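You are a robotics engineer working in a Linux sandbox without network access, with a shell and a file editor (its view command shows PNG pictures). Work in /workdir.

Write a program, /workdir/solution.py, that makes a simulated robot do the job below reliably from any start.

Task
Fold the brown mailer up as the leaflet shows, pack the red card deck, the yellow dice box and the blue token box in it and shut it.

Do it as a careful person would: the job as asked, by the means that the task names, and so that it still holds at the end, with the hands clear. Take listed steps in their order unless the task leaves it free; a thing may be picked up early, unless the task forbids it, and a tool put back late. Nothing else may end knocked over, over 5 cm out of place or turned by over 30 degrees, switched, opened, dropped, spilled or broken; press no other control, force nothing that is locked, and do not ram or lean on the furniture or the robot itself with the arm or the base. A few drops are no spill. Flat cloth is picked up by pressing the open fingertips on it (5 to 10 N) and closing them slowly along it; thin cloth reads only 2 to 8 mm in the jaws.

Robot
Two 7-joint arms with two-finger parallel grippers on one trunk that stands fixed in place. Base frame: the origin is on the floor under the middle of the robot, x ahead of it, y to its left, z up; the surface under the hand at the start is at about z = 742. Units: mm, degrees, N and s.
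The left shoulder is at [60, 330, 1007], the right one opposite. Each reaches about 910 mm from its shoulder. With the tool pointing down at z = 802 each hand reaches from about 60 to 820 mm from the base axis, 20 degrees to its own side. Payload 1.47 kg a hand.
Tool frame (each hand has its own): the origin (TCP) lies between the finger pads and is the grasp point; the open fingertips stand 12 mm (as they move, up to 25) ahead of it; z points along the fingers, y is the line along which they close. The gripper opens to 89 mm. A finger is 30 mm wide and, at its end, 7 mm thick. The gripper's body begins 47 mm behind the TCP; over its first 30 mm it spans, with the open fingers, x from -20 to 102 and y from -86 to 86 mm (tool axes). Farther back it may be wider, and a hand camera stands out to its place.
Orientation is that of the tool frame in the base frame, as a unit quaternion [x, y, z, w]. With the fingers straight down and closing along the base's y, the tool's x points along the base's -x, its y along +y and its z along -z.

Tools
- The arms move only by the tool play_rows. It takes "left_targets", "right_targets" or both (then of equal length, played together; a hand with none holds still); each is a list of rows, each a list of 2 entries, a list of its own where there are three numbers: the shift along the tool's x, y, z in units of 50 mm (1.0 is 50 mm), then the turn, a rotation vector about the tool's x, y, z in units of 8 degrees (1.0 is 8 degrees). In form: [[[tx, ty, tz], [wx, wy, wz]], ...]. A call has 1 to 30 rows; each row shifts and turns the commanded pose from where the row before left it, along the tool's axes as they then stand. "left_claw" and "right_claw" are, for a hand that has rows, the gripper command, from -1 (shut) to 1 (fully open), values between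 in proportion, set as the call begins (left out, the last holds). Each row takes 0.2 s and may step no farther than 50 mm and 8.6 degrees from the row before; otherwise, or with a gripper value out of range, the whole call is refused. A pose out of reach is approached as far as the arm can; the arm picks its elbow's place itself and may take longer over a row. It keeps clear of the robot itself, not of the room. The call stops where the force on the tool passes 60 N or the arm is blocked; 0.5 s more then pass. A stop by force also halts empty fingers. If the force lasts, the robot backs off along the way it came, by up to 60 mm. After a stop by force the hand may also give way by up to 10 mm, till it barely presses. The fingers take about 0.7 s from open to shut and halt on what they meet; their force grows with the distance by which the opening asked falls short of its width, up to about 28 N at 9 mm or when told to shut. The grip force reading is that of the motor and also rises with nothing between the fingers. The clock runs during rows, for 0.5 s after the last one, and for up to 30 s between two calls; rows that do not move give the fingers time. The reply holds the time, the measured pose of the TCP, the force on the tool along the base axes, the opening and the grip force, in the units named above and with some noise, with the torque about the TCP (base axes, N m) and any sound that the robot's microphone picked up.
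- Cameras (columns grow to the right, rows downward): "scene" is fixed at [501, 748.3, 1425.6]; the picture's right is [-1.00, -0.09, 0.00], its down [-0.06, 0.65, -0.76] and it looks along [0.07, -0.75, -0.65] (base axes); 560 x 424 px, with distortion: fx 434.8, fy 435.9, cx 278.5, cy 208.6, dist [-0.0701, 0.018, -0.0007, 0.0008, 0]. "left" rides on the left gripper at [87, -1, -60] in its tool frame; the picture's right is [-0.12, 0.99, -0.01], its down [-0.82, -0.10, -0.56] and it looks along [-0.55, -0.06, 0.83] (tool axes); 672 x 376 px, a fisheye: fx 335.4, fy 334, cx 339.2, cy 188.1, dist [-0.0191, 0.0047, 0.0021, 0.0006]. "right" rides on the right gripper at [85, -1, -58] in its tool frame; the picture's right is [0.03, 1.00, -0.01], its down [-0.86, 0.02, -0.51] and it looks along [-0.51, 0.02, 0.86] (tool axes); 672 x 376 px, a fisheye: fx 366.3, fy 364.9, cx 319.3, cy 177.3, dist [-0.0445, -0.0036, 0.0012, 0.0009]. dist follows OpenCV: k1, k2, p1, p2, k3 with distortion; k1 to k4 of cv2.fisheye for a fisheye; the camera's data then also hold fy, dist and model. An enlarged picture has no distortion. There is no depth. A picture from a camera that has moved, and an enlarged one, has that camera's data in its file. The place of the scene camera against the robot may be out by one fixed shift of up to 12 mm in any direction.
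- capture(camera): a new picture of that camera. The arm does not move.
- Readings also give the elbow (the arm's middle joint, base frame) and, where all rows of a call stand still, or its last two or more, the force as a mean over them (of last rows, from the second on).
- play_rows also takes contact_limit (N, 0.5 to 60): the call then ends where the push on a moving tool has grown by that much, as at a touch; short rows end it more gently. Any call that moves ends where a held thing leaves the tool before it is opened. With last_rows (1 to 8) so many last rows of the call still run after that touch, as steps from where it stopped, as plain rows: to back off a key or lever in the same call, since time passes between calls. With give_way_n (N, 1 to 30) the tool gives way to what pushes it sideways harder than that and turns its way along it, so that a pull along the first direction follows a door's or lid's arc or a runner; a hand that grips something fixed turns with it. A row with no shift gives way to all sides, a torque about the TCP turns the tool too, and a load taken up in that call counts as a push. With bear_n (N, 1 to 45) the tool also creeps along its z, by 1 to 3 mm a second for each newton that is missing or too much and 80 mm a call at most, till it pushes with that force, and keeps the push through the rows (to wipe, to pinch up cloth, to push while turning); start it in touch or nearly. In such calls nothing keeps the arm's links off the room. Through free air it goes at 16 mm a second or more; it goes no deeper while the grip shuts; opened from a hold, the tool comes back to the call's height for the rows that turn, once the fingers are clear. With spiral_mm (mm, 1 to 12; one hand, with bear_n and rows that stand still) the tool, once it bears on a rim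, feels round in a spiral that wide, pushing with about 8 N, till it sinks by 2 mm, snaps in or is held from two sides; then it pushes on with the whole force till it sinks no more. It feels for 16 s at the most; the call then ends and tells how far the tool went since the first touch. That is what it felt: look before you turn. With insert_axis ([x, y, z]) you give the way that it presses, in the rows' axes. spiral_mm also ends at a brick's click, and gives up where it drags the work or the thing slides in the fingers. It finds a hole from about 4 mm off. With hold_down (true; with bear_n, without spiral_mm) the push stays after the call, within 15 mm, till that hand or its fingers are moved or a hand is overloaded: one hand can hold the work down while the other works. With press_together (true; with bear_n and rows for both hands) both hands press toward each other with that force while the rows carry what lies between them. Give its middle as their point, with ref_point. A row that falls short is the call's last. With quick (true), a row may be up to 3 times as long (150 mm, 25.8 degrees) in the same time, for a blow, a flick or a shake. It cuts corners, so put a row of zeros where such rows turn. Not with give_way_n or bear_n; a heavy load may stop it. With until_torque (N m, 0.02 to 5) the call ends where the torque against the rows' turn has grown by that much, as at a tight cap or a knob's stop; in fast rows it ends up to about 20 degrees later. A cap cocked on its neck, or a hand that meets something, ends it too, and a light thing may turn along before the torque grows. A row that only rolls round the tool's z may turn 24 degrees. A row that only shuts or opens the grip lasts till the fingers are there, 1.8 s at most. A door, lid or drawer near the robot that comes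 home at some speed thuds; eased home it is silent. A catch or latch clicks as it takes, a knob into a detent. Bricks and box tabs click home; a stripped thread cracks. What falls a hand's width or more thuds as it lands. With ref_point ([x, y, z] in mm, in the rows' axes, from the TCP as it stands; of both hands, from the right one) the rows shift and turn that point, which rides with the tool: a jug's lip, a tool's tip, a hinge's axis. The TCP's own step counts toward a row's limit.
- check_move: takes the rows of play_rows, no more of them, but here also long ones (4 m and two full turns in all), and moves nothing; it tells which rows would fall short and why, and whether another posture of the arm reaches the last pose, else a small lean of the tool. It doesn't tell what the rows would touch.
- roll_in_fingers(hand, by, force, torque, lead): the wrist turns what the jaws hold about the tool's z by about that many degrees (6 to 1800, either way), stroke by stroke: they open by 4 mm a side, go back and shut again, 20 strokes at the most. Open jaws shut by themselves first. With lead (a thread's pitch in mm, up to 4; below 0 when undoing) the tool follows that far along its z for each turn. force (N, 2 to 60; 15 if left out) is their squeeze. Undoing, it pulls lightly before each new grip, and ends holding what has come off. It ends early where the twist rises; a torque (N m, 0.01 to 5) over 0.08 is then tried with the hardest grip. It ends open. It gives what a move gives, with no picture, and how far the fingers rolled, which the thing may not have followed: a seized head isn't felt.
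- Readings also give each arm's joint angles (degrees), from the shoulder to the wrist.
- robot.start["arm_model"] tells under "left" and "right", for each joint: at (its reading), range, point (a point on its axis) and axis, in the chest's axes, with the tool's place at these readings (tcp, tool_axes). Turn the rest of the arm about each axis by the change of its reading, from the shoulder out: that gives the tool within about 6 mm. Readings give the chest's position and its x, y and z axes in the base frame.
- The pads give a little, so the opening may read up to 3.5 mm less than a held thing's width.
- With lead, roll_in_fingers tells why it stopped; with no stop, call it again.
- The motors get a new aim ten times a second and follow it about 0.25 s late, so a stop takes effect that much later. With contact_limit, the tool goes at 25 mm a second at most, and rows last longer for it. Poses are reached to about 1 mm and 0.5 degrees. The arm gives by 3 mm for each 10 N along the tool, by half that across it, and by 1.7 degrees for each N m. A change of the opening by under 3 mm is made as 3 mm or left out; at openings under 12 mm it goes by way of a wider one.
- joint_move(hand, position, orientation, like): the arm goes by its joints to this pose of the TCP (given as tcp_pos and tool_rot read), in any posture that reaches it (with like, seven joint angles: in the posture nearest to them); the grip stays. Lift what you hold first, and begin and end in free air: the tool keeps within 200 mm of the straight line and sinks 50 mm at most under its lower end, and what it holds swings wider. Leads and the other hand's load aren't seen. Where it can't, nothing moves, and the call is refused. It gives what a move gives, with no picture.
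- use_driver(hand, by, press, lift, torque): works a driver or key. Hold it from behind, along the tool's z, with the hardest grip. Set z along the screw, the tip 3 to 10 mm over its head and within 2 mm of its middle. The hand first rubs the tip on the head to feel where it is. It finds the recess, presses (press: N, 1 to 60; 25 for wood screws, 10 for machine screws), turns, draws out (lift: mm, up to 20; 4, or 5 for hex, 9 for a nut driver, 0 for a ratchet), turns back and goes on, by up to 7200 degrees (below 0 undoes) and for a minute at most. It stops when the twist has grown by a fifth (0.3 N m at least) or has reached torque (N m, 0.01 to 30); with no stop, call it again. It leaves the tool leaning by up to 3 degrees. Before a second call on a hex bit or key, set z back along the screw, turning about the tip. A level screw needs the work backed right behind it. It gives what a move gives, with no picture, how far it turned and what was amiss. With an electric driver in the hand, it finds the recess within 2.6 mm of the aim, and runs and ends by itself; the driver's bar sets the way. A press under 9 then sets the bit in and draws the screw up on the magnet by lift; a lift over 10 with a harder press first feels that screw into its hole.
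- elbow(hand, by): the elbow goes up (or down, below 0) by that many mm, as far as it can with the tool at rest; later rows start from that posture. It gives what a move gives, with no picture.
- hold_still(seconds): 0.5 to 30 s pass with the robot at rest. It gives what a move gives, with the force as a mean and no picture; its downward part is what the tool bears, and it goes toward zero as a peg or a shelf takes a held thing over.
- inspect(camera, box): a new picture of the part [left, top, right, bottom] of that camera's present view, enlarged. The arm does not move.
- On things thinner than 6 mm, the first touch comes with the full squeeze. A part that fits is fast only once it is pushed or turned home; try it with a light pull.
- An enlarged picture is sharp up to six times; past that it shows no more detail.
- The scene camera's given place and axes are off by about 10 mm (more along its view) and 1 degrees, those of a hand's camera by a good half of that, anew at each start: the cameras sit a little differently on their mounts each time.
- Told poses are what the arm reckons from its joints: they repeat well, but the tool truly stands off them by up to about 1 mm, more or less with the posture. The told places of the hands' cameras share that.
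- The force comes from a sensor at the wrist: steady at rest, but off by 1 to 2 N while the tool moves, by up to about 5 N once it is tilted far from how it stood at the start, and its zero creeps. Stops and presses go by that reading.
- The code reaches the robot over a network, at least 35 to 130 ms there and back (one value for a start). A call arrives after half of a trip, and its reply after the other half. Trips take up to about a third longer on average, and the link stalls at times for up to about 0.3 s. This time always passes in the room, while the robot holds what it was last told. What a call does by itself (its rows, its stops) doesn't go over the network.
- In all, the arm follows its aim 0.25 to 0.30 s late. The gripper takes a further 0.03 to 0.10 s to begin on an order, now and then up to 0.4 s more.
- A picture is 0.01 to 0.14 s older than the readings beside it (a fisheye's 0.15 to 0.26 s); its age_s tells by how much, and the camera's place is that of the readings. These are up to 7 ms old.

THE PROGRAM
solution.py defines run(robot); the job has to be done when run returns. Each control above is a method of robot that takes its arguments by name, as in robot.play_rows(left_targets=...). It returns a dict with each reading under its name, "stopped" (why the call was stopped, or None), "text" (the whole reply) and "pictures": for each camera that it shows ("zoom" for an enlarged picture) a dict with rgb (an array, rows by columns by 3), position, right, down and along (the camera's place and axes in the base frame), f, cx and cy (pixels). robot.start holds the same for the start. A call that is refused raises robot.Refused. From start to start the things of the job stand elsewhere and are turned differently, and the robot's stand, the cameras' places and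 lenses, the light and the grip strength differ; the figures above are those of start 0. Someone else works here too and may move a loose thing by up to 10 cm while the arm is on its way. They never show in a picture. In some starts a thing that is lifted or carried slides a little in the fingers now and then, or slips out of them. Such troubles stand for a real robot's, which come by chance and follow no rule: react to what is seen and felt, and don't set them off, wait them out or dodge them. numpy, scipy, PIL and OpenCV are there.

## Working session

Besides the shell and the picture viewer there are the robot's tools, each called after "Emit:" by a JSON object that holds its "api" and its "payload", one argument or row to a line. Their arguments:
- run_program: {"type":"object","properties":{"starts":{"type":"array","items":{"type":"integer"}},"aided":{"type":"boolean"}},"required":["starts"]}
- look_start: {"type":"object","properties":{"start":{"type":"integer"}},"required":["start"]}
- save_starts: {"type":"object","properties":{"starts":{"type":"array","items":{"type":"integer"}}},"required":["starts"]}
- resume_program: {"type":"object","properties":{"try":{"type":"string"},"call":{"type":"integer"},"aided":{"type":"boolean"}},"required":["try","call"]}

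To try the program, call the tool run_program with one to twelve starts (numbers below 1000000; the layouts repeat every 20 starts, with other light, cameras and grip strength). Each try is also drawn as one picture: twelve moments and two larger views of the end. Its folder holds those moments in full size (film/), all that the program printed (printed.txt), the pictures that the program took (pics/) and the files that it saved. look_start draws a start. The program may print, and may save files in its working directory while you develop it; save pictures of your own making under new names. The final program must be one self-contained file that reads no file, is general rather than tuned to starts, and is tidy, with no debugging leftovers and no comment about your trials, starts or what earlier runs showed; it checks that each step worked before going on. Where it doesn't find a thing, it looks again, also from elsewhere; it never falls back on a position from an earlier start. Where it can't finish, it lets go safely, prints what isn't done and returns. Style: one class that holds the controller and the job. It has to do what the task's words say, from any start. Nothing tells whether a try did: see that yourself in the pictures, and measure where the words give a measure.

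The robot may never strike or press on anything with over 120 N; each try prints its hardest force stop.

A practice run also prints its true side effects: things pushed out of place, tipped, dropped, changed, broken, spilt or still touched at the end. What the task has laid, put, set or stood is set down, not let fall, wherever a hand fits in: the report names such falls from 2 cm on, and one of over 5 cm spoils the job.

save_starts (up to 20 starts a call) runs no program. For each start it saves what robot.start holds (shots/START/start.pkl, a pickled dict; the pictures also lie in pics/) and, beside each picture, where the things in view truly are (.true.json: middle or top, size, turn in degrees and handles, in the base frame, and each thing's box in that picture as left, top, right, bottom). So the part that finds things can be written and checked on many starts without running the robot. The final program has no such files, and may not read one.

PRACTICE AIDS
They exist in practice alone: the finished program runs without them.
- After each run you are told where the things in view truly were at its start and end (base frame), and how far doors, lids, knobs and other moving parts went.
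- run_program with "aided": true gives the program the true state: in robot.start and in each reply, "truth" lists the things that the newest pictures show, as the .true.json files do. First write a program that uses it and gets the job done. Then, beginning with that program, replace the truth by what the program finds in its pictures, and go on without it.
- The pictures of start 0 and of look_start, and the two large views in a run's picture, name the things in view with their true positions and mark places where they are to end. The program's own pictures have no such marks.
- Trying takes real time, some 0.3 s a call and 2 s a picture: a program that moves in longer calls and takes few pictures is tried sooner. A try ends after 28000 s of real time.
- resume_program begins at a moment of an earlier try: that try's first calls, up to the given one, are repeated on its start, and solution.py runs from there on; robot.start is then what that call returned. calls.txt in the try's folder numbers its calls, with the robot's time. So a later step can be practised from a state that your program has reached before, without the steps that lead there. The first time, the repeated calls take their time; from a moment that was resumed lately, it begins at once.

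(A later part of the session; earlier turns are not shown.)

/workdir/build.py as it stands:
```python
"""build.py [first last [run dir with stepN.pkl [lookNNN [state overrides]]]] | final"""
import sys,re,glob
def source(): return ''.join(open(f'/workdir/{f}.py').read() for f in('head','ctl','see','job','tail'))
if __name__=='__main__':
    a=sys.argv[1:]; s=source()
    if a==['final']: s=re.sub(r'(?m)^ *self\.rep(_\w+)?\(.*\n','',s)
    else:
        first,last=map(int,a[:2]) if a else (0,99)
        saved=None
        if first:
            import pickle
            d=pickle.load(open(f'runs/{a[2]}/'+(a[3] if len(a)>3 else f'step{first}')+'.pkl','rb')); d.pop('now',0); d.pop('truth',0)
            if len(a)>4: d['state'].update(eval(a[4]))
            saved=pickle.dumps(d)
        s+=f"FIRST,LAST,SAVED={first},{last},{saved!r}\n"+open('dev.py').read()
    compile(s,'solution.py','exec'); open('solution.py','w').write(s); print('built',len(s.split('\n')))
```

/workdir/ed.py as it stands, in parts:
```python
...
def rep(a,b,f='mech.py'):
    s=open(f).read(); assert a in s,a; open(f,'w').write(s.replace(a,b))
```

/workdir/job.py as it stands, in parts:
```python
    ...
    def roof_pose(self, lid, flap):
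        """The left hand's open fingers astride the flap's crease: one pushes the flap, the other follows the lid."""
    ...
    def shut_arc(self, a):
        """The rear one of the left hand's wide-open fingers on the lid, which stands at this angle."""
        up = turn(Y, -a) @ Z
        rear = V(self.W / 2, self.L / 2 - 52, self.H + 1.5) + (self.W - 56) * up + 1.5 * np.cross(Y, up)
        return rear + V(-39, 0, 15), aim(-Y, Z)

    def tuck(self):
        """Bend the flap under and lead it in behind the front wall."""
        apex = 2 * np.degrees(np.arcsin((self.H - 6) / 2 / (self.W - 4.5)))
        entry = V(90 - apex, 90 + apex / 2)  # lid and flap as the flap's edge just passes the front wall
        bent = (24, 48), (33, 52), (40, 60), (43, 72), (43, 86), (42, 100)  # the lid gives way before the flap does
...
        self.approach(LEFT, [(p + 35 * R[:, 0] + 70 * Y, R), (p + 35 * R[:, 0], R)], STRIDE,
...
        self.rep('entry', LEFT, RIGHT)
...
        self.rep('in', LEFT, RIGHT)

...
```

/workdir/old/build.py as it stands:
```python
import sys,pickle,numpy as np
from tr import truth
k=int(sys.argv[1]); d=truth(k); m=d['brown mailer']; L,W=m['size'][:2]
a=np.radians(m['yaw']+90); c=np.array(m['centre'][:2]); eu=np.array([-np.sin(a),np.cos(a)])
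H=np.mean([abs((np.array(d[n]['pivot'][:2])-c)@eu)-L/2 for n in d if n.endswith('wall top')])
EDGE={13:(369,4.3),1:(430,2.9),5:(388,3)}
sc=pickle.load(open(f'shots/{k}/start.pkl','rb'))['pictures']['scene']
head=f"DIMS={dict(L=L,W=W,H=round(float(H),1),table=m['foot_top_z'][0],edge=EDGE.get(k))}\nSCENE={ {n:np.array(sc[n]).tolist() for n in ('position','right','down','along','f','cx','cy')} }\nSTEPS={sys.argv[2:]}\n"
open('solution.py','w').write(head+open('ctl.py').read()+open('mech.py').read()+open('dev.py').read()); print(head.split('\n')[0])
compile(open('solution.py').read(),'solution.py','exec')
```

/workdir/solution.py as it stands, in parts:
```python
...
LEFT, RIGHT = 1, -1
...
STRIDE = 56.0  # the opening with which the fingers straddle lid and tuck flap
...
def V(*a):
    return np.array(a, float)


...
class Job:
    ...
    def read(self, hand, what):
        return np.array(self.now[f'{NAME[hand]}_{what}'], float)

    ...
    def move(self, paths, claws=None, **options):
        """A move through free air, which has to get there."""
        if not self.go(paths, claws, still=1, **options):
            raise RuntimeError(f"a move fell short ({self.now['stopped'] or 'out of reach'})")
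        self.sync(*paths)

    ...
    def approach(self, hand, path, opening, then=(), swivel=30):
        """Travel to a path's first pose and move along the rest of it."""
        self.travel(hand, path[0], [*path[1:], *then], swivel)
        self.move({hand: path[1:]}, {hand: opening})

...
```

```bash
cd /workdir && cat ed.py && python3 - <<'E'
from ed import *
s=open('job.py').read()
a=s.index("        bent = (24, 48), (33, 52)")
b=s.index("        self.rep('in', LEFT, RIGHT)")
print(s[a:b])
new='''        bent = (24, 48), (33, 52), (40, 60), (43, 72), (43, 86), (42, 100)  # the lid gives way before the flap does
        bend = [self.roof_pose(*angles) for angles in [*bent, *(entry + V((-14, 6), (-9, 9), (-3, 9)))]]
        lead = [self.roof_pose(*angles) for angles in entry + V((2, 8), (8, 5), (14, -2), (20, -8))]
        p, R = bend[0]
        self.approach(LEFT, [(p + 35 * R[:, 0] + 70 * Y, R), (p + 35 * R[:, 0], R)], STRIDE,
                      [*(bend + lead)[::3], self.shut_arc(87)], 50)
        self.move({LEFT: bend}, step=6)
        self.rep('entry', LEFT, RIGHT)
        self.move({LEFT: lead}, step=6)
'''
if 'lead = [' not in s:
    open('job.py','w').write(s[:a]+new+s[b:])
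E
python3 build.py final && python3 -m pyflakes solution.py; grep -n "rep\b\|rep(\|rep_\|truth\|pickle\|open(\|print(" solution.py; awk 'length>130' solution.py | wc -l; awk 'length>120' solution.py | wc -l
```

```text
"""ed.sub(file, name, text): replace method(s) by name; text may hold several methods"""
import re
def put(text,f='mech.py'):
    s=open(f).read()
    for m in re.split(r'(?m)^(?=    def )',text.strip('\n')+'\n'):
        if not m.strip(): continue
        n=re.match(r'    def (\w+)',m)[1]; m=m.rstrip('\n')+'\n\n'
        k=re.search(r'(?ms)^    def '+n+r'\(.*?(?=^    def |^    # ----|\Z)',s)
        s=s[:k.start()]+m+s[k.end():] if k else s+m
    open(f,'w').write(s)
def rep(a,b,f='mech.py'):
    s=open(f).read(); assert a in s,a; open(f,'w').write(s.replace(a,b))
        bent = (24, 48), (33, 52), (40, 60), (43, 72), (43, 86), (42, 100)  # the lid gives way before the flap does
        led = entry + V((-14, 6), (-9, 9), (-3, 9), (2, 8), (8, 5), (14, -2), (20, -8))
        path = [self.roof_pose(*angles) for angles in [*bent, *led]]
        p, R = path[0]
        self.approach(LEFT, [(p + 35 * R[:, 0] + 70 * Y, R), (p + 35 * R[:, 0], R)], STRIDE, [*path[::3], self.shut_arc(87)], 50)
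        self.move({LEFT: path[:9]}, step=6)
        self.rep('entry', LEFT, RIGHT)
        self.move({LEFT: path[9:]}, step=6)

built 1569
1562:                print(f'Not done: {what} and all that follows it, because {trouble}.')
1564:        print('Done: the mailer is folded, packed and shut.')
10
34
python3.13: No module named pyflakes
```

```bash
cd /workdir && python3 - <<'E'
import ast,re
src=open('solution.py').read()
t=ast.parse(src)
# unused definitions and unused locals
names=[n.name for n in ast.walk(t) if isinstance(n,ast.FunctionDef)]
for n in names:
    if len(re.findall(r'\b'+n+r'\b',src))<2: print('unused def',n)
for n in t.body:
    if isinstance(n,ast.Assign):
        for x in ast.walk(n.targets[0]):
            if isinstance(x,ast.Name) and len(re.findall(r'\b'+x.id+r'\b',src))<2: print('unused const',x.id)
for f in ast.walk(t):
    if isinstance(f,ast.FunctionDef):
        st={x.id for x in ast.walk(f) if isinstance(x,ast.Name) and isinstance(x.ctx,ast.Store)}|{a.arg for a in f.args.args}
        ld={x.id for x in ast.walk(f) if isinstance(x,ast.Name) and isinstance(x.ctx,ast.Load)}
        u=st-ld-{'_','self'}
        if u: print(f.name,u)
meths={n.name for c in t.body if isinstance(c,ast.ClassDef) for n in c.body if isinstance(n,ast.FunctionDef)}
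attrs=set(re.findall(r'self\.(\w+)',src))
print(sorted(attrs-meths))
E
```

```text
unused def __init__
['H', 'L', 'W', 'aimed', 'arms', 'axes', 'carrying', 'edge', 'grey', 'heard', 'holder', 'home', 'locked', 'now', 'origin', 'packed', 'robot', 'scene', 'state', 'table', 'trusted', 'walled']
```

Emit:
{"api": "run_program", "payload": {
  "starts": [100,101,102,103,104,105,106,107,108,109,110,111],
  "aided": false
}}

```text
start 100: the program ran to its end; ended at 756 s after 521 calls; force stops 1, the hardest at 60 N; side effects: none; picture: runs/089_start100/film.png
truly, at the start (base frame, mm): brown mailer middle [495.0, 3.0, 743.0], turned -50.0 degrees; red card deck middle [476.0, 301.0, 750.0], turned -136.0 degrees; brown mailer inside top [498.0, 5.0, 745.0], turned -50.0 degrees; yellow dice box middle [572.0, -310.0, 750.0], turned -157.0 degrees; blue token box middle [754.0, -122.0, 749.0], turned -141.0 degrees; brown mailer left back ear middle [490.0, 158.0, 743.0], turned to 0.0 degrees (shut 90.0, open 0.0); brown mailer left lid wing middle [569.0, 213.0, 743.0], turned to 0.0 degrees (shut 90.0, open 0.0); brown mailer left outer wall middle [408.0, 108.0, 743.0], turned to -0.0 degrees (shut 90.0, open 0.0); brown mailer left wall top middle [383.0, 138.0, 743.0], turned to 0.0 degrees (shut 90.0, open 0.0); brown mailer back wall middle [569.0, 64.0, 743.0], turned to -0.0 degrees (shut 90.0, open 0.0); brown mailer left inner wall middle [358.0, 168.0, 743.0], turned to 0.0 degrees (shut 90.0, open 0.0); brown mailer lid middle [643.0, 125.0, 743.0], turned to -0.0 degrees (shut 90.0, open 0.0); brown mailer left front ear middle [343.0, 37.0, 743.0], turned to -0.0 degrees (shut 90.0, open 0.0); brown mailer tuck flap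 middle [713.0, 183.0, 743.0], turned to -0.0 degrees (shut 90.0, open 0.0); brown mailer front wall middle [420.0, -59.0, 743.0], turned to 0.0 degrees (shut 90.0, open 0.0); brown mailer right front ear middle [499.0, -153.0, 743.0], turned to -0.0 degrees (shut 90.0, open 0.0)
truly, at the end (base frame, mm): brown mailer right wall top middle [481.0, -103.0, 816.0], turned to 85.5 degrees (shut 90.0, open 0.0); brown mailer left wall top middle [478.0, 90.0, 816.0], turned to 86.3 degrees (shut 90.0, open 0.0); brown mailer right lid wing middle [481.0, -93.0, 788.0], turned to 94.5 degrees (shut 90.0, open 0.0); brown mailer left lid wing middle [478.0, 80.0, 788.0], turned to 93.9 degrees (shut 90.0, open 0.0); brown mailer right outer wall middle [481.0, -106.0, 780.0], turned to 89.6 degrees (shut 90.0, open 0.0); brown mailer right inner wall middle [481.0, -99.0, 780.0], turned to 94.0 degrees (shut 90.0, open 0.0); brown mailer left outer wall middle [478.0, 93.0, 780.0], turned to 89.6 degrees (shut 90.0, open 0.0); brown mailer left inner wall middle [478.0, 86.0, 780.0], turned to 93.1 degrees (shut 90.0, open 0.0); brown mailer lid middle [479.0, -7.0, 815.0], turned to 89.0 degrees (shut 90.0, open 0.0); brown mailer tuck flap middle [421.0, -7.0, 783.0], turned to 90.6 degrees (shut 90.0, open 0.0); brown mailer front wall middle [418.0, -8.0, 779.0], turned to 89.3 degrees (shut 90.0, open 0.0); brown mailer back wall middle [539.0, -6.0, 779.0], turned to 91.0 degrees (shut 90.0, open 0.0); energy drink can middle [524.0, -484.0, 803.0], turned 140.0 degrees
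truly, parts that move: brown mailer left back ear turns from 90 (shut) to 0 (open) degrees: 0 at the start, -22.9 to 146 on the way, 89.5 at the end; brown mailer left lid wing turns from 90 (shut) to 0 (open) degrees: 0 at the start, -4.8 to 161.1 on the way, 93.9 at the end; brown mailer left outer wall turns from 90 (shut) to 0 (open) degrees: -0 at the start, -0 to 90.3 on the way, 89.6 at the end; brown mailer left wall top turns from 90 (shut) to 0 (open) degrees: 0 at the start, 0 to 98.5 on the way, 86.3 at the end; brown mailer back wall turns from 90 (shut) to 0 (open) degrees: -0 at the start, -0 to 147.6 on the way, 91 at the end; brown mailer left inner wall turns from 90 (shut) to 0 (open) degrees: 0 at the start, 0 to 109.2 on the way, 93.1 at the end; brown mailer lid turns from 90 (shut) to 0 (open) degrees: -0 at the start, -1.7 to 89 on the way, 89 at the end; brown mailer left front ear turns from 90 (shut) to 0 (open) degrees: -0 at the start, -73.6 to 154.3 on the way, 89.5 at the end
Done: the mailer is folded, packed and shut.

start 101: the program ran to its end; ended at 733 s after 493 calls; force stops 1, the hardest at 60 N; side effects: none; picture: runs/089_start101/film.png
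truly, at the start (base frame, mm): brown mailer middle [529.0, -87.0, 732.0], turned -93.0 degrees; red card deck middle [639.0, 283.0, 739.0], turned 34.0 degrees; brown mailer inside top [533.0, -88.0, 733.0], turned -93.0 degrees; yellow dice box middle [715.0, -290.0, 738.0], turned -2.0 degrees; blue token box middle [616.0, -442.0, 738.0], turned -3.0 degrees; brown mailer right inner wall middle [517.0, -300.0, 732.0], turned to 0.0 degrees (shut 90.0, open 0.0); brown mailer right wall top middle [519.0, -261.0, 732.0], turned to 0.0 degrees (shut 90.0, open 0.0); brown mailer right outer wall middle [521.0, -221.0, 732.0], turned to -0.0 degrees (shut 90.0, open 0.0); brown mailer left front ear middle [446.0, 36.0, 732.0], turned to -0.0 degrees (shut 90.0, open 0.0); brown mailer right front ear middle [433.0, -200.0, 732.0], turned to -0.0 degrees (shut 90.0, open 0.0); brown mailer left wall top middle [539.0, 86.0, 732.0], turned to 0.0 degrees (shut 90.0, open 0.0); brown mailer left inner wall middle [541.0, 125.0, 732.0], turned to 0.0 degrees (shut 90.0, open 0.0); brown mailer left outer wall middle [536.0, 46.0, 732.0], turned to -0.0 degrees (shut 90.0, open 0.0); brown mailer right back ear middle [612.0, -210.0, 732.0], turned to 0.0 degrees (shut 90.0, open 0.0); brown mailer front wall middle [439.0, -82.0, 732.0], turned to -0.0 degrees (shut 90.0, open 0.0); brown mailer left back ear middle [625.0, 26.0, 732.0], turned to 0.0 degrees (shut 90.0, open 0.0)
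truly, at the end (base frame, mm): brown mailer left wall top middle [501.0, 19.0, 805.0], turned to 87.4 degrees (shut 90.0, open 0.0); brown mailer right wall top middle [505.0, -169.0, 805.0], turned to 86.8 degrees (shut 90.0, open 0.0); brown mailer right lid wing middle [505.0, -159.0, 778.0], turned to 94.8 degrees (shut 90.0, open 0.0); brown mailer left lid wing middle [501.0, 8.0, 778.0], turned to 95.4 degrees (shut 90.0, open 0.0); brown mailer left outer wall middle [500.0, 22.0, 769.0], turned to 89.6 degrees (shut 90.0, open 0.0); brown mailer right outer wall middle [505.0, -173.0, 769.0], turned to 89.6 degrees (shut 90.0, open 0.0); brown mailer right inner wall middle [505.0, -165.0, 769.0], turned to 92.6 degrees (shut 90.0, open 0.0); brown mailer left inner wall middle [501.0, 15.0, 769.0], turned to 92.0 degrees (shut 90.0, open 0.0); brown mailer lid middle [503.0, -75.0, 805.0], turned to 89.1 degrees (shut 90.0, open 0.0); brown mailer tuck flap middle [451.0, -76.0, 772.0], turned to 90.6 degrees (shut 90.0, open 0.0); brown mailer front wall middle [448.0, -76.0, 768.0], turned to 89.3 degrees (shut 90.0, open 0.0); brown mailer back wall middle [556.0, -74.0, 769.0], turned to 91.0 degrees (shut 90.0, open 0.0)
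truly, parts that move: brown mailer right inner wall turns from 90 (shut) to 0 (open) degrees: 0 at the start, 0 to 109.9 on the way, 92.6 at the end; brown mailer right wall top turns from 90 (shut) to 0 (open) degrees: 0 at the start, -0.1 to 98.3 on the way, 86.8 at the end; brown mailer right outer wall turns from 90 (shut) to 0 (open) degrees: -0 at the start, -0 to 90.3 on the way, 89.6 at the end; brown mailer left front ear turns from 90 (shut) to 0 (open) degrees: -0 at the start, -71.4 to 155.5 on the way, 89.5 at the end; brown mailer right front ear turns from 90 (shut) to 0 (open) degrees: -0 at the start, -71.4 to 155.4 on the way, 89.5 at the end; brown mailer left wall top turns from 90 (shut) to 0 (open) degrees: 0 at the start, 0 to 98.5 on the way, 87.4 at the end; brown mailer left inner wall turns from 90 (shut) to 0 (open) degrees: 0 at the start, 0 to 109.3 on the way, 92 at the end; brown mailer left outer wall turns from 90 (shut) to 0 (open) degrees: -0 at the start, -0.2 to 90.4 on the way, 89.6 at the end
Done: the mailer is folded, packed and shut.

start 102: the program ran to its end; ended at 739 s after 497 calls; force stops 0; side effects: none; picture: runs/089_start102/film.png
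truly, at the start (base frame, mm): brown mailer middle [563.0, 63.0, 735.0], turned -58.0 degrees; red card deck middle [647.0, -353.0, 742.0], turned 108.0 degrees; brown mailer inside top [567.0, 65.0, 737.0], turned -58.0 degrees; yellow dice box middle [644.0, -247.0, 742.0], turned 19.0 degrees; blue token box middle [672.0, 356.0, 742.0], turned -144.0 degrees; brown mailer left front ear middle [420.0, 122.0, 735.0], turned to -0.0 degrees (shut 90.0, open 0.0); brown mailer left outer wall middle [490.0, 179.0, 735.0], turned to -0.0 degrees (shut 90.0, open 0.0); brown mailer left wall top middle [471.0, 209.0, 735.0], turned to 0.0 degrees (shut 90.0, open 0.0); brown mailer left inner wall middle [452.0, 239.0, 735.0], turned to 0.0 degrees (shut 90.0, open 0.0); brown mailer right front ear middle [555.0, -92.0, 735.0], turned to -0.0 degrees (shut 90.0, open 0.0); brown mailer front wall middle [487.0, 14.0, 735.0], turned to 0.0 degrees (shut 90.0, open 0.0); brown mailer left back ear middle [572.0, 217.0, 735.0], turned to 0.0 degrees (shut 90.0, open 0.0); brown mailer right outer wall middle [636.0, -53.0, 735.0], turned to -0.0 degrees (shut 90.0, open 0.0); brown mailer right wall top middle [656.0, -84.0, 735.0], turned to 0.0 degrees (shut 90.0, open 0.0); brown mailer back wall middle [640.0, 111.0, 735.0], turned to -0.0 degrees (shut 90.0, open 0.0); brown mailer right inner wall middle [675.0, -114.0, 735.0], turned to 0.0 degrees (shut 90.0, open 0.0)
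truly, at the end (base frame, mm): brown mailer left wall top middle [510.0, 111.0, 802.0], turned to 79.9 degrees (shut 90.0, open 0.0); brown mailer right wall top middle [514.0, -91.0, 801.0], turned to 86.7 degrees (shut 90.0, open 0.0); brown mailer left lid wing middle [510.0, 101.0, 778.0], turned to 95.0 degrees (shut 90.0, open 0.0); brown mailer right lid wing middle [514.0, -81.0, 778.0], turned to 94.0 degrees (shut 90.0, open 0.0); brown mailer left outer wall middle [510.0, 114.0, 768.0], turned to 89.7 degrees (shut 90.0, open 0.0); brown mailer left inner wall middle [510.0, 107.0, 770.0], turned to 99.4 degrees (shut 90.0, open 0.0); brown mailer right outer wall middle [514.0, -94.0, 768.0], turned to 89.6 degrees (shut 90.0, open 0.0); brown mailer right inner wall middle [514.0, -87.0, 769.0], turned to 92.7 degrees (shut 90.0, open 0.0); brown mailer lid middle [512.0, 10.0, 802.0], turned to 88.1 degrees (shut 90.0, open 0.0); brown mailer tuck flap middle [456.0, 9.0, 773.0], turned to 91.6 degrees (shut 90.0, open 0.0); brown mailer front wall middle [453.0, 9.0, 768.0], turned to 89.2 degrees (shut 90.0, open 0.0); brown mailer back wall middle [569.0, 11.0, 768.0], turned to 91.2 degrees (shut 90.0, open 0.0)
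truly, parts that move: brown mailer left front ear turns from 90 (shut) to 0 (open) degrees: -0 at the start, -78.9 to 155.1 on the way, 89.5 at the end; brown mailer left outer wall turns from 90 (shut) to 0 (open) degrees: -0 at the start, -0 to 90.4 on the way, 89.7 at the end; brown mailer left wall top turns from 90 (shut) to 0 (open) degrees: 0 at the start, 0 to 98.2 on the way, 79.9 at the end; brown mailer left inner wall turns from 90 (shut) to 0 (open) degrees: 0 at the start, 0 to 110.1 on the way, 99.4 at the end; brown mailer right front ear turns from 90 (shut) to 0 (open) degrees: -0 at the start, -78.9 to 152.3 on the way, 89.5 at the end; brown mailer front wall turns from 90 (shut) to 0 (open) degrees: 0 at the start, 0 to 161.7 on the way, 89.2 at the end; brown mailer left back ear turns from 90 (shut) to 0 (open) degrees: 0 at the start, -77.1 to 152.4 on the way, 89.5 at the end; brown mailer right outer wall turns from 90 (shut) to 0 (open) degrees: -0 at the start, -0 to 90.4 on the way, 89.6 at the end
Done: the mailer is folded, packed and shut.

start 103: the program ran to its end; ended at 793 s after 553 calls; force stops 1, the hardest at 72 N; side effects: none; picture: runs/089_start103/film.png
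truly, at the start (base frame, mm): brown mailer middle [553.0, -158.0, 743.0], turned -100.0 degrees; red card deck middle [626.0, -414.0, 749.0], turned 124.0 degrees; brown mailer inside top [557.0, -159.0, 745.0], turned -100.0 degrees; yellow dice box middle [468.0, -482.0, 750.0], turned -12.0 degrees; blue token box middle [826.0, 52.0, 750.0], turned -38.0 degrees; brown mailer left front ear middle [485.0, -29.0, 743.0], turned to -0.0 degrees (shut 90.0, open 0.0); brown mailer left inner wall middle [589.0, 43.0, 743.0], turned to 0.0 degrees (shut 90.0, open 0.0); brown mailer left wall top middle [582.0, 6.0, 743.0], turned to 0.0 degrees (shut 90.0, open 0.0); brown mailer left outer wall middle [576.0, -32.0, 743.0], turned to -0.0 degrees (shut 90.0, open 0.0); brown mailer right front ear middle [444.0, -256.0, 743.0], turned to -0.0 degrees (shut 90.0, open 0.0); brown mailer right inner wall middle [516.0, -359.0, 743.0], turned to 0.0 degrees (shut 90.0, open 0.0); brown mailer right wall top middle [523.0, -322.0, 743.0], turned to 0.0 degrees (shut 90.0, open 0.0); brown mailer right outer wall middle [530.0, -284.0, 743.0], turned to -0.0 degrees (shut 90.0, open 0.0); brown mailer front wall middle [464.0, -142.0, 743.0], turned to 0.0 degrees (shut 90.0, open 0.0); brown mailer left back ear middle [661.0, -61.0, 743.0], turned to 0.0 degrees (shut 90.0, open 0.0); brown mailer right back ear middle [620.0, -288.0, 743.0], turned to 0.0 degrees (shut 90.0, open 0.0)
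truly, at the end (base frame, mm): brown mailer right wall top middle [544.0, -165.0, 813.0], turned to 85.1 degrees (shut 90.0, open 0.0); brown mailer left wall top middle [539.0, 16.0, 813.0], turned to 80.9 degrees (shut 90.0, open 0.0); brown mailer right lid wing middle [544.0, -155.0, 787.0], turned to 93.8 degrees (shut 90.0, open 0.0); brown mailer left lid wing middle [540.0, 6.0, 787.0], turned to 94.6 degrees (shut 90.0, open 0.0); brown mailer right outer wall middle [544.0, -168.0, 778.0], turned to 89.6 degrees (shut 90.0, open 0.0); brown mailer left outer wall middle [539.0, 20.0, 778.0], turned to 89.7 degrees (shut 90.0, open 0.0); brown mailer right inner wall middle [543.0, -161.0, 779.0], turned to 94.3 degrees (shut 90.0, open 0.0); brown mailer left inner wall middle [539.0, 13.0, 779.0], turned to 98.5 degrees (shut 90.0, open 0.0); brown mailer lid middle [541.0, -74.0, 813.0], turned to 88.3 degrees (shut 90.0, open 0.0); brown mailer tuck flap middle [488.0, -76.0, 782.0], turned to 91.4 degrees (shut 90.0, open 0.0); brown mailer front wall middle [485.0, -76.0, 777.0], turned to 89.3 degrees (shut 90.0, open 0.0); brown mailer back wall middle [597.0, -73.0, 778.0], turned to 91.1 degrees (shut 90.0, open 0.0)
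truly, parts that move: brown mailer left front ear turns from 90 (shut) to 0 (open) degrees: -0 at the start, -70.8 to 152 on the way, 89.5 at the end; brown mailer left inner wall turns from 90 (shut) to 0 (open) degrees: 0 at the start, 0 to 102.9 on the way, 98.5 at the end; brown mailer left wall top turns from 90 (shut) to 0 (open) degrees: 0 at the start, 0 to 98.3 on the way, 80.9 at the end; brown mailer left outer wall turns from 90 (shut) to 0 (open) degrees: -0 at the start, -0.3 to 90.2 on the way, 89.7 at the end; brown mailer right front ear turns from 90 (shut) to 0 (open) degrees: -0 at the start, -70.8 to 154.7 on the way, 89.5 at the end; brown mailer right inner wall turns from 90 (shut) to 0 (open) degrees: 0 at the start, 0 to 101.3 on the way, 94.3 at the end; brown mailer right wall top turns from 90 (shut) to 0 (open) degrees: 0 at the start, -0.1 to 98.3 on the way, 85.1 at the end; brown mailer right outer wall turns from 90 (shut) to 0 (open) degrees: -0 at the start, -0 to 90.4 on the way, 89.6 at the end
Done: the mailer is folded, packed and shut.

start 104: the program ran to its end; ended at 758 s after 523 calls; force stops 0; side effects: none; picture: runs/089_start104/film.png
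truly, at the start (base frame, mm): brown mailer middle [586.0, 144.0, 743.0], turned -89.0 degrees; red card deck middle [473.0, -225.0, 750.0], turned 118.0 degrees; brown mailer inside top [591.0, 144.0, 745.0], turned -89.0 degrees; yellow dice box middle [685.0, -250.0, 750.0], turned -68.0 degrees; blue token box middle [714.0, 395.0, 750.0], turned -130.0 degrees; brown mailer left front ear middle [490.0, 256.0, 743.0], turned to -0.0 degrees (shut 90.0, open 0.0); brown mailer left outer wall middle [584.0, 269.0, 743.0], turned to -0.0 degrees (shut 90.0, open 0.0); brown mailer front wall middle [491.0, 142.0, 743.0], turned to 0.0 degrees (shut 90.0, open 0.0); brown mailer left wall top middle [583.0, 307.0, 743.0], turned to 0.0 degrees (shut 90.0, open 0.0); brown mailer left inner wall middle [582.0, 344.0, 743.0], turned to 0.0 degrees (shut 90.0, open 0.0); energy drink can middle [457.0, -413.0, 803.0], turned -53.0 degrees; brown mailer left back ear middle [678.0, 260.0, 743.0], turned to 0.0 degrees (shut 90.0, open 0.0); brown mailer right inner wall middle [590.0, -56.0, 743.0], turned to 0.0 degrees (shut 90.0, open 0.0); brown mailer right front ear middle [494.0, 27.0, 743.0], turned to -0.0 degrees (shut 90.0, open 0.0); brown mailer right wall top middle [590.0, -19.0, 743.0], turned to 0.0 degrees (shut 90.0, open 0.0); brown mailer back wall middle [682.0, 146.0, 743.0], turned to -0.0 degrees (shut 90.0, open 0.0)
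truly, at the end (base frame, mm): brown mailer right wall top middle [486.0, -86.0, 812.0], turned to 87.0 degrees (shut 90.0, open 0.0); brown mailer left wall top middle [479.0, 89.0, 812.0], turned to 84.8 degrees (shut 90.0, open 0.0); brown mailer right lid wing middle [486.0, -76.0, 787.0], turned to 94.6 degrees (shut 90.0, open 0.0); brown mailer left lid wing middle [481.0, 79.0, 787.0], turned to 93.9 degrees (shut 90.0, open 0.0); brown mailer right outer wall middle [486.0, -90.0, 778.0], turned to 89.6 degrees (shut 90.0, open 0.0); brown mailer right inner wall middle [486.0, -83.0, 779.0], turned to 92.4 degrees (shut 90.0, open 0.0); brown mailer left outer wall middle [479.0, 92.0, 778.0], turned to 89.6 degrees (shut 90.0, open 0.0); brown mailer left inner wall middle [480.0, 85.0, 779.0], turned to 94.6 degrees (shut 90.0, open 0.0); brown mailer lid middle [483.0, 1.0, 812.0], turned to 88.9 degrees (shut 90.0, open 0.0); energy drink can middle [457.0, -413.0, 803.0], turned -53.0 degrees; brown mailer tuck flap middle [424.0, -1.0, 781.0], turned to 90.8 degrees (shut 90.0, open 0.0); brown mailer front wall middle [421.0, -1.0, 777.0], turned to 89.3 degrees (shut 90.0, open 0.0); brown mailer back wall middle [543.0, 4.0, 778.0], turned to 91.0 degrees (shut 90.0, open 0.0)
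truly, parts that move: brown mailer left front ear turns from 90 (shut) to 0 (open) degrees: -0 at the start, -78.9 to 155.6 on the way, 89.5 at the end; brown mailer left outer wall turns from 90 (shut) to 0 (open) degrees: -0 at the start, -0 to 90.4 on the way, 89.6 at the end; brown mailer front wall turns from 90 (shut) to 0 (open) degrees: 0 at the start, 0 to 161.8 on the way, 89.3 at the end; brown mailer left wall top turns from 90 (shut) to 0 (open) degrees: 0 at the start, 0 to 98.4 on the way, 84.8 at the end; brown mailer left inner wall turns from 90 (shut) to 0 (open) degrees: 0 at the start, 0 to 109.4 on the way, 94.6 at the end; brown mailer left back ear turns from 90 (shut) to 0 (open) degrees: 0 at the start, -31.6 to 148.4 on the way, 90 at the end; brown mailer right inner wall turns from 90 (shut) to 0 (open) degrees: 0 at the start, 0 to 109.2 on the way, 92.4 at the end; brown mailer right front ear turns from 90 (shut) to 0 (open) degrees: -0 at the start, -78.9 to 156.2 on the way, 89.5 at the end
Done: the mailer is folded, packed and shut.

start 105: the program ran to its end; ended at 758 s after 497 calls; force stops 1, the hardest at 72 N; side effects: none; picture: runs/089_start105/film.png
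truly, at the start (base frame, mm): brown mailer middle [556.0, 121.0, 748.0], turned -131.0 degrees; red card deck middle [696.0, 382.0, 755.0], turned 149.0 degrees; brown mailer inside top [560.0, 118.0, 750.0], turned -131.0 degrees; yellow dice box middle [654.0, -205.0, 755.0], turned 172.0 degrees; blue token box middle [506.0, -250.0, 755.0], turned -125.0 degrees; brown mailer front wall middle [486.0, 182.0, 748.0], turned to 0.0 degrees (shut 90.0, open 0.0); brown mailer left front ear middle [573.0, 281.0, 748.0], turned to -0.0 degrees (shut 90.0, open 0.0); brown mailer right inner wall middle [418.0, -40.0, 748.0], turned to 0.0 degrees (shut 90.0, open 0.0); brown mailer right wall top middle [441.0, -13.0, 748.0], turned to 0.0 degrees (shut 90.0, open 0.0); brown mailer right back ear middle [540.0, -40.0, 748.0], turned to 0.0 degrees (shut 90.0, open 0.0); brown mailer right outer wall middle [464.0, 14.0, 748.0], turned to -0.0 degrees (shut 90.0, open 0.0); brown mailer right lid wing middle [618.0, -92.0, 748.0], turned to 0.0 degrees (shut 90.0, open 0.0); brown mailer left outer wall middle [649.0, 227.0, 748.0], turned to -0.0 degrees (shut 90.0, open 0.0); brown mailer right front ear middle [400.0, 81.0, 748.0], turned to -0.0 degrees (shut 90.0, open 0.0); brown mailer left wall top middle [672.0, 255.0, 748.0], turned to 0.0 degrees (shut 90.0, open 0.0); brown mailer left inner wall middle [695.0, 281.0, 748.0], turned to 0.0 degrees (shut 90.0, open 0.0)
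truly, at the end (base frame, mm): brown mailer right wall top middle [485.0, -101.0, 814.0], turned to 88.1 degrees (shut 90.0, open 0.0); brown mailer left wall top middle [476.0, 109.0, 814.0], turned to 87.8 degrees (shut 90.0, open 0.0); brown mailer right lid wing middle [486.0, -91.0, 789.0], turned to 93.9 degrees (shut 90.0, open 0.0); brown mailer left lid wing middle [478.0, 100.0, 789.0], turned to 94.2 degrees (shut 90.0, open 0.0); brown mailer right outer wall middle [485.0, -104.0, 781.0], turned to 89.6 degrees (shut 90.0, open 0.0); brown mailer left outer wall middle [476.0, 113.0, 781.0], turned to 89.6 degrees (shut 90.0, open 0.0); brown mailer right inner wall middle [485.0, -97.0, 782.0], turned to 91.3 degrees (shut 90.0, open 0.0); brown mailer left inner wall middle [477.0, 106.0, 782.0], turned to 91.6 degrees (shut 90.0, open 0.0); brown mailer lid middle [481.0, 4.0, 813.0], turned to 89.3 degrees (shut 90.0, open 0.0); brown mailer tuck flap middle [422.0, 2.0, 784.0], turned to 90.3 degrees (shut 90.0, open 0.0); brown mailer front wall middle [419.0, 2.0, 781.0], turned to 89.2 degrees (shut 90.0, open 0.0); brown mailer back wall middle [541.0, 7.0, 781.0], turned to 91.2 degrees (shut 90.0, open 0.0); canister middle [562.0, -474.0, 829.0], turned -120.0 degrees
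truly, parts that move: brown mailer front wall turns from 90 (shut) to 0 (open) degrees: 0 at the start, 0 to 161.6 on the way, 89.2 at the end; brown mailer left front ear turns from 90 (shut) to 0 (open) degrees: -0 at the start, -78.9 to 154.7 on the way, 89.5 at the end; brown mailer right inner wall turns from 90 (shut) to 0 (open) degrees: 0 at the start, 0 to 109.5 on the way, 91.3 at the end; brown mailer right wall top turns from 90 (shut) to 0 (open) degrees: 0 at the start, -0.1 to 98.7 on the way, 88.1 at the end; brown mailer right back ear turns from 90 (shut) to 0 (open) degrees: 0 at the start, -52.8 to 149 on the way, 89.5 at the end; brown mailer right outer wall turns from 90 (shut) to 0 (open) degrees: -0 at the start, -0 to 90.4 on the way, 89.6 at the end; brown mailer right lid wing turns from 90 (shut) to 0 (open) degrees: 0 at the start, -4.8 to 160.5 on the way, 93.9 at the end; brown mailer left outer wall turns from 90 (shut) to 0 (open) degrees: -0 at the start, -0 to 90.4 on the way, 89.6 at the end
Done: the mailer is folded, packed and shut.

start 106: the program ran to its end; ended at 815 s after 553 calls; force stops 1, the hardest at 60 N; side effects: none; picture: runs/089_start106/film.png
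truly, at the start (base frame, mm): brown mailer middle [466.0, -199.0, 747.0], turned -112.0 degrees; red card deck middle [525.0, -533.0, 753.0], turned -69.0 degrees; brown mailer inside top [470.0, -201.0, 748.0], turned -112.0 degrees; yellow dice box middle [788.0, 15.0, 753.0], turned 160.0 degrees; blue token box middle [556.0, -422.0, 753.0], turned -21.0 degrees; brown mailer left front ear middle [423.0, -50.0, 747.0], turned to -0.0 degrees (shut 90.0, open 0.0); brown mailer left wall top middle [529.0, -41.0, 747.0], turned to 0.0 degrees (shut 90.0, open 0.0); brown mailer left inner wall middle [543.0, -7.0, 747.0], turned to 0.0 degrees (shut 90.0, open 0.0); brown mailer left outer wall middle [515.0, -76.0, 747.0], turned to 0.0 degrees (shut 90.0, open 0.0); brown mailer left back ear middle [599.0, -121.0, 747.0], turned to 0.0 degrees (shut 90.0, open 0.0); brown mailer front wall middle [377.0, -164.0, 747.0], turned to 0.0 degrees (shut 90.0, open 0.0); brown mailer right inner wall middle [388.0, -391.0, 747.0], turned to 0.0 degrees (shut 90.0, open 0.0); brown mailer right wall top middle [402.0, -357.0, 747.0], turned to 0.0 degrees (shut 90.0, open 0.0); brown mailer right back ear middle [508.0, -348.0, 747.0], turned to 0.0 degrees (shut 90.0, open 0.0); brown mailer right outer wall middle [416.0, -322.0, 747.0], turned to 0.0 degrees (shut 90.0, open 0.0); brown mailer back wall middle [555.0, -235.0, 747.0], turned to -0.0 degrees (shut 90.0, open 0.0)
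truly, at the end (base frame, mm): brown mailer right wall top middle [511.0, -170.0, 815.0], turned to 85.0 degrees (shut 90.0, open 0.0); brown mailer left wall top middle [503.0, 21.0, 815.0], turned to 88.3 degrees (shut 90.0, open 0.0); brown mailer right lid wing middle [511.0, -160.0, 790.0], turned to 94.2 degrees (shut 90.0, open 0.0); brown mailer left lid wing middle [504.0, 11.0, 790.0], turned to 93.6 degrees (shut 90.0, open 0.0); brown mailer right outer wall middle [511.0, -173.0, 781.0], turned to 89.6 degrees (shut 90.0, open 0.0); brown mailer left outer wall middle [503.0, 24.0, 781.0], turned to 89.6 degrees (shut 90.0, open 0.0); brown mailer right inner wall middle [511.0, -166.0, 782.0], turned to 94.3 degrees (shut 90.0, open 0.0); brown mailer left inner wall middle [503.0, 17.0, 782.0], turned to 91.1 degrees (shut 90.0, open 0.0); brown mailer lid middle [507.0, -75.0, 815.0], turned to 89.0 degrees (shut 90.0, open 0.0); brown mailer tuck flap middle [447.0, -77.0, 784.0], turned to 90.6 degrees (shut 90.0, open 0.0); brown mailer front wall middle [445.0, -77.0, 781.0], turned to 89.3 degrees (shut 90.0, open 0.0); brown mailer back wall middle [568.0, -72.0, 781.0], turned to 91.1 degrees (shut 90.0, open 0.0)
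truly, parts that move: brown mailer left front ear turns from 90 (shut) to 0 (open) degrees: -0 at the start, -68.6 to 155.5 on the way, 89.5 at the end; brown mailer left wall top turns from 90 (shut) to 0 (open) degrees: 0 at the start, 0 to 98.2 on the way, 88.3 at the end; brown mailer left inner wall turns from 90 (shut) to 0 (open) degrees: 0 at the start, 0 to 109.3 on the way, 91.1 at the end; brown mailer left outer wall turns from 90 (shut) to 0 (open) degrees: 0 at the start, 0 to 90.4 on the way, 89.6 at the end; brown mailer left back ear turns from 90 (shut) to 0 (open) degrees: 0 at the start, -39 to 148.8 on the way, 89.6 at the end; brown mailer front wall turns from 90 (shut) to 0 (open) degrees: 0 at the start, 0 to 159.1 on the way, 89.3 at the end; brown mailer right inner wall turns from 90 (shut) to 0 (open) degrees: 0 at the start, 0 to 108.8 on the way, 94.3 at the end; brown mailer right wall top turns from 90 (shut) to 0 (open) degrees: 0 at the start, -0.1 to 98.2 on the way, 85 at the end
Done: the mailer is folded, packed and shut.

start 107: the program ran to its end; ended at 778 s after 536 calls; force stops 0; side effects: none; picture: runs/089_start107/film.png
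truly, at the start (base frame, mm): brown mailer middle [551.0, 101.0, 741.0], turned -66.0 degrees; red card deck middle [607.0, -235.0, 748.0], turned 20.0 degrees; brown mailer inside top [555.0, 103.0, 743.0], turned -66.0 degrees; yellow dice box middle [624.0, 408.0, 748.0], turned 63.0 degrees; blue token box middle [774.0, -74.0, 748.0], turned 161.0 degrees; brown mailer left inner wall middle [471.0, 280.0, 741.0], turned to 0.0 degrees (shut 90.0, open 0.0); brown mailer left wall top middle [485.0, 248.0, 741.0], turned to 0.0 degrees (shut 90.0, open 0.0); brown mailer left outer wall middle [500.0, 216.0, 741.0], turned to 0.0 degrees (shut 90.0, open 0.0); brown mailer left back ear middle [588.0, 246.0, 741.0], turned to 0.0 degrees (shut 90.0, open 0.0); brown mailer right front ear middle [513.0, -45.0, 741.0], turned to -0.0 degrees (shut 90.0, open 0.0); brown mailer left front ear middle [418.0, 171.0, 741.0], turned to -0.0 degrees (shut 90.0, open 0.0); brown mailer front wall middle [464.0, 62.0, 741.0], turned to 0.0 degrees (shut 90.0, open 0.0); brown mailer left lid wing middle [679.0, 273.0, 741.0], turned to 0.0 degrees (shut 90.0, open 0.0); brown mailer right outer wall middle [602.0, -14.0, 741.0], turned to 0.0 degrees (shut 90.0, open 0.0); brown mailer right wall top middle [616.0, -47.0, 741.0], turned to 0.0 degrees (shut 90.0, open 0.0); brown mailer right inner wall middle [630.0, -79.0, 741.0], turned to 0.0 degrees (shut 90.0, open 0.0)
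truly, at the end (base frame, mm): brown mailer left wall top middle [488.0, 102.0, 806.0], turned to 86.3 degrees (shut 90.0, open 0.0); brown mailer right wall top middle [490.0, -79.0, 806.0], turned to 85.7 degrees (shut 90.0, open 0.0); brown mailer left lid wing middle [489.0, 91.0, 783.0], turned to 96.4 degrees (shut 90.0, open 0.0); brown mailer right lid wing middle [490.0, -69.0, 783.0], turned to 94.6 degrees (shut 90.0, open 0.0); brown mailer left outer wall middle [488.0, 105.0, 774.0], turned to 89.6 degrees (shut 90.0, open 0.0); brown mailer right outer wall middle [490.0, -82.0, 774.0], turned to 89.6 degrees (shut 90.0, open 0.0); brown mailer left inner wall middle [488.0, 98.0, 774.0], turned to 93.1 degrees (shut 90.0, open 0.0); brown mailer right inner wall middle [490.0, -75.0, 775.0], turned to 93.6 degrees (shut 90.0, open 0.0); brown mailer lid middle [489.0, 12.0, 806.0], turned to 88.5 degrees (shut 90.0, open 0.0); brown mailer tuck flap middle [429.0, 11.0, 778.0], turned to 91.1 degrees (shut 90.0, open 0.0); brown mailer front wall middle [426.0, 11.0, 773.0], turned to 89.3 degrees (shut 90.0, open 0.0); brown mailer back wall middle [551.0, 12.0, 774.0], turned to 91.1 degrees (shut 90.0, open 0.0)
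truly, parts that move: brown mailer left inner wall turns from 90 (shut) to 0 (open) degrees: 0 at the start, 0 to 109.1 on the way, 93.1 at the end; brown mailer left wall top turns from 90 (shut) to 0 (open) degrees: 0 at the start, 0 to 98.1 on the way, 86.3 at the end; brown mailer left outer wall turns from 90 (shut) to 0 (open) degrees: 0 at the start, 0 to 90.4 on the way, 89.6 at the end; brown mailer left back ear turns from 90 (shut) to 0 (open) degrees: 0 at the start, -51.1 to 149.1 on the way, 90 at the end; brown mailer right front ear turns from 90 (shut) to 0 (open) degrees: -0 at the start, -78.9 to 151.6 on the way, 89.5 at the end; brown mailer left front ear turns from 90 (shut) to 0 (open) degrees: -0 at the start, -78.9 to 156 on the way, 89.6 at the end; brown mailer front wall turns from 90 (shut) to 0 (open) degrees: 0 at the start, 0 to 161.6 on the way, 89.3 at the end; brown mailer left lid wing turns from 90 (shut) to 0 (open) degrees: 0 at the start, -4.1 to 164.4 on the way, 96.4 at the end
Done: the mailer is folded, packed and shut.

start 108: the program ran to its end; ended at 787 s after 519 calls; force stops 0; side effects: none; picture: runs/089_start108/film.png
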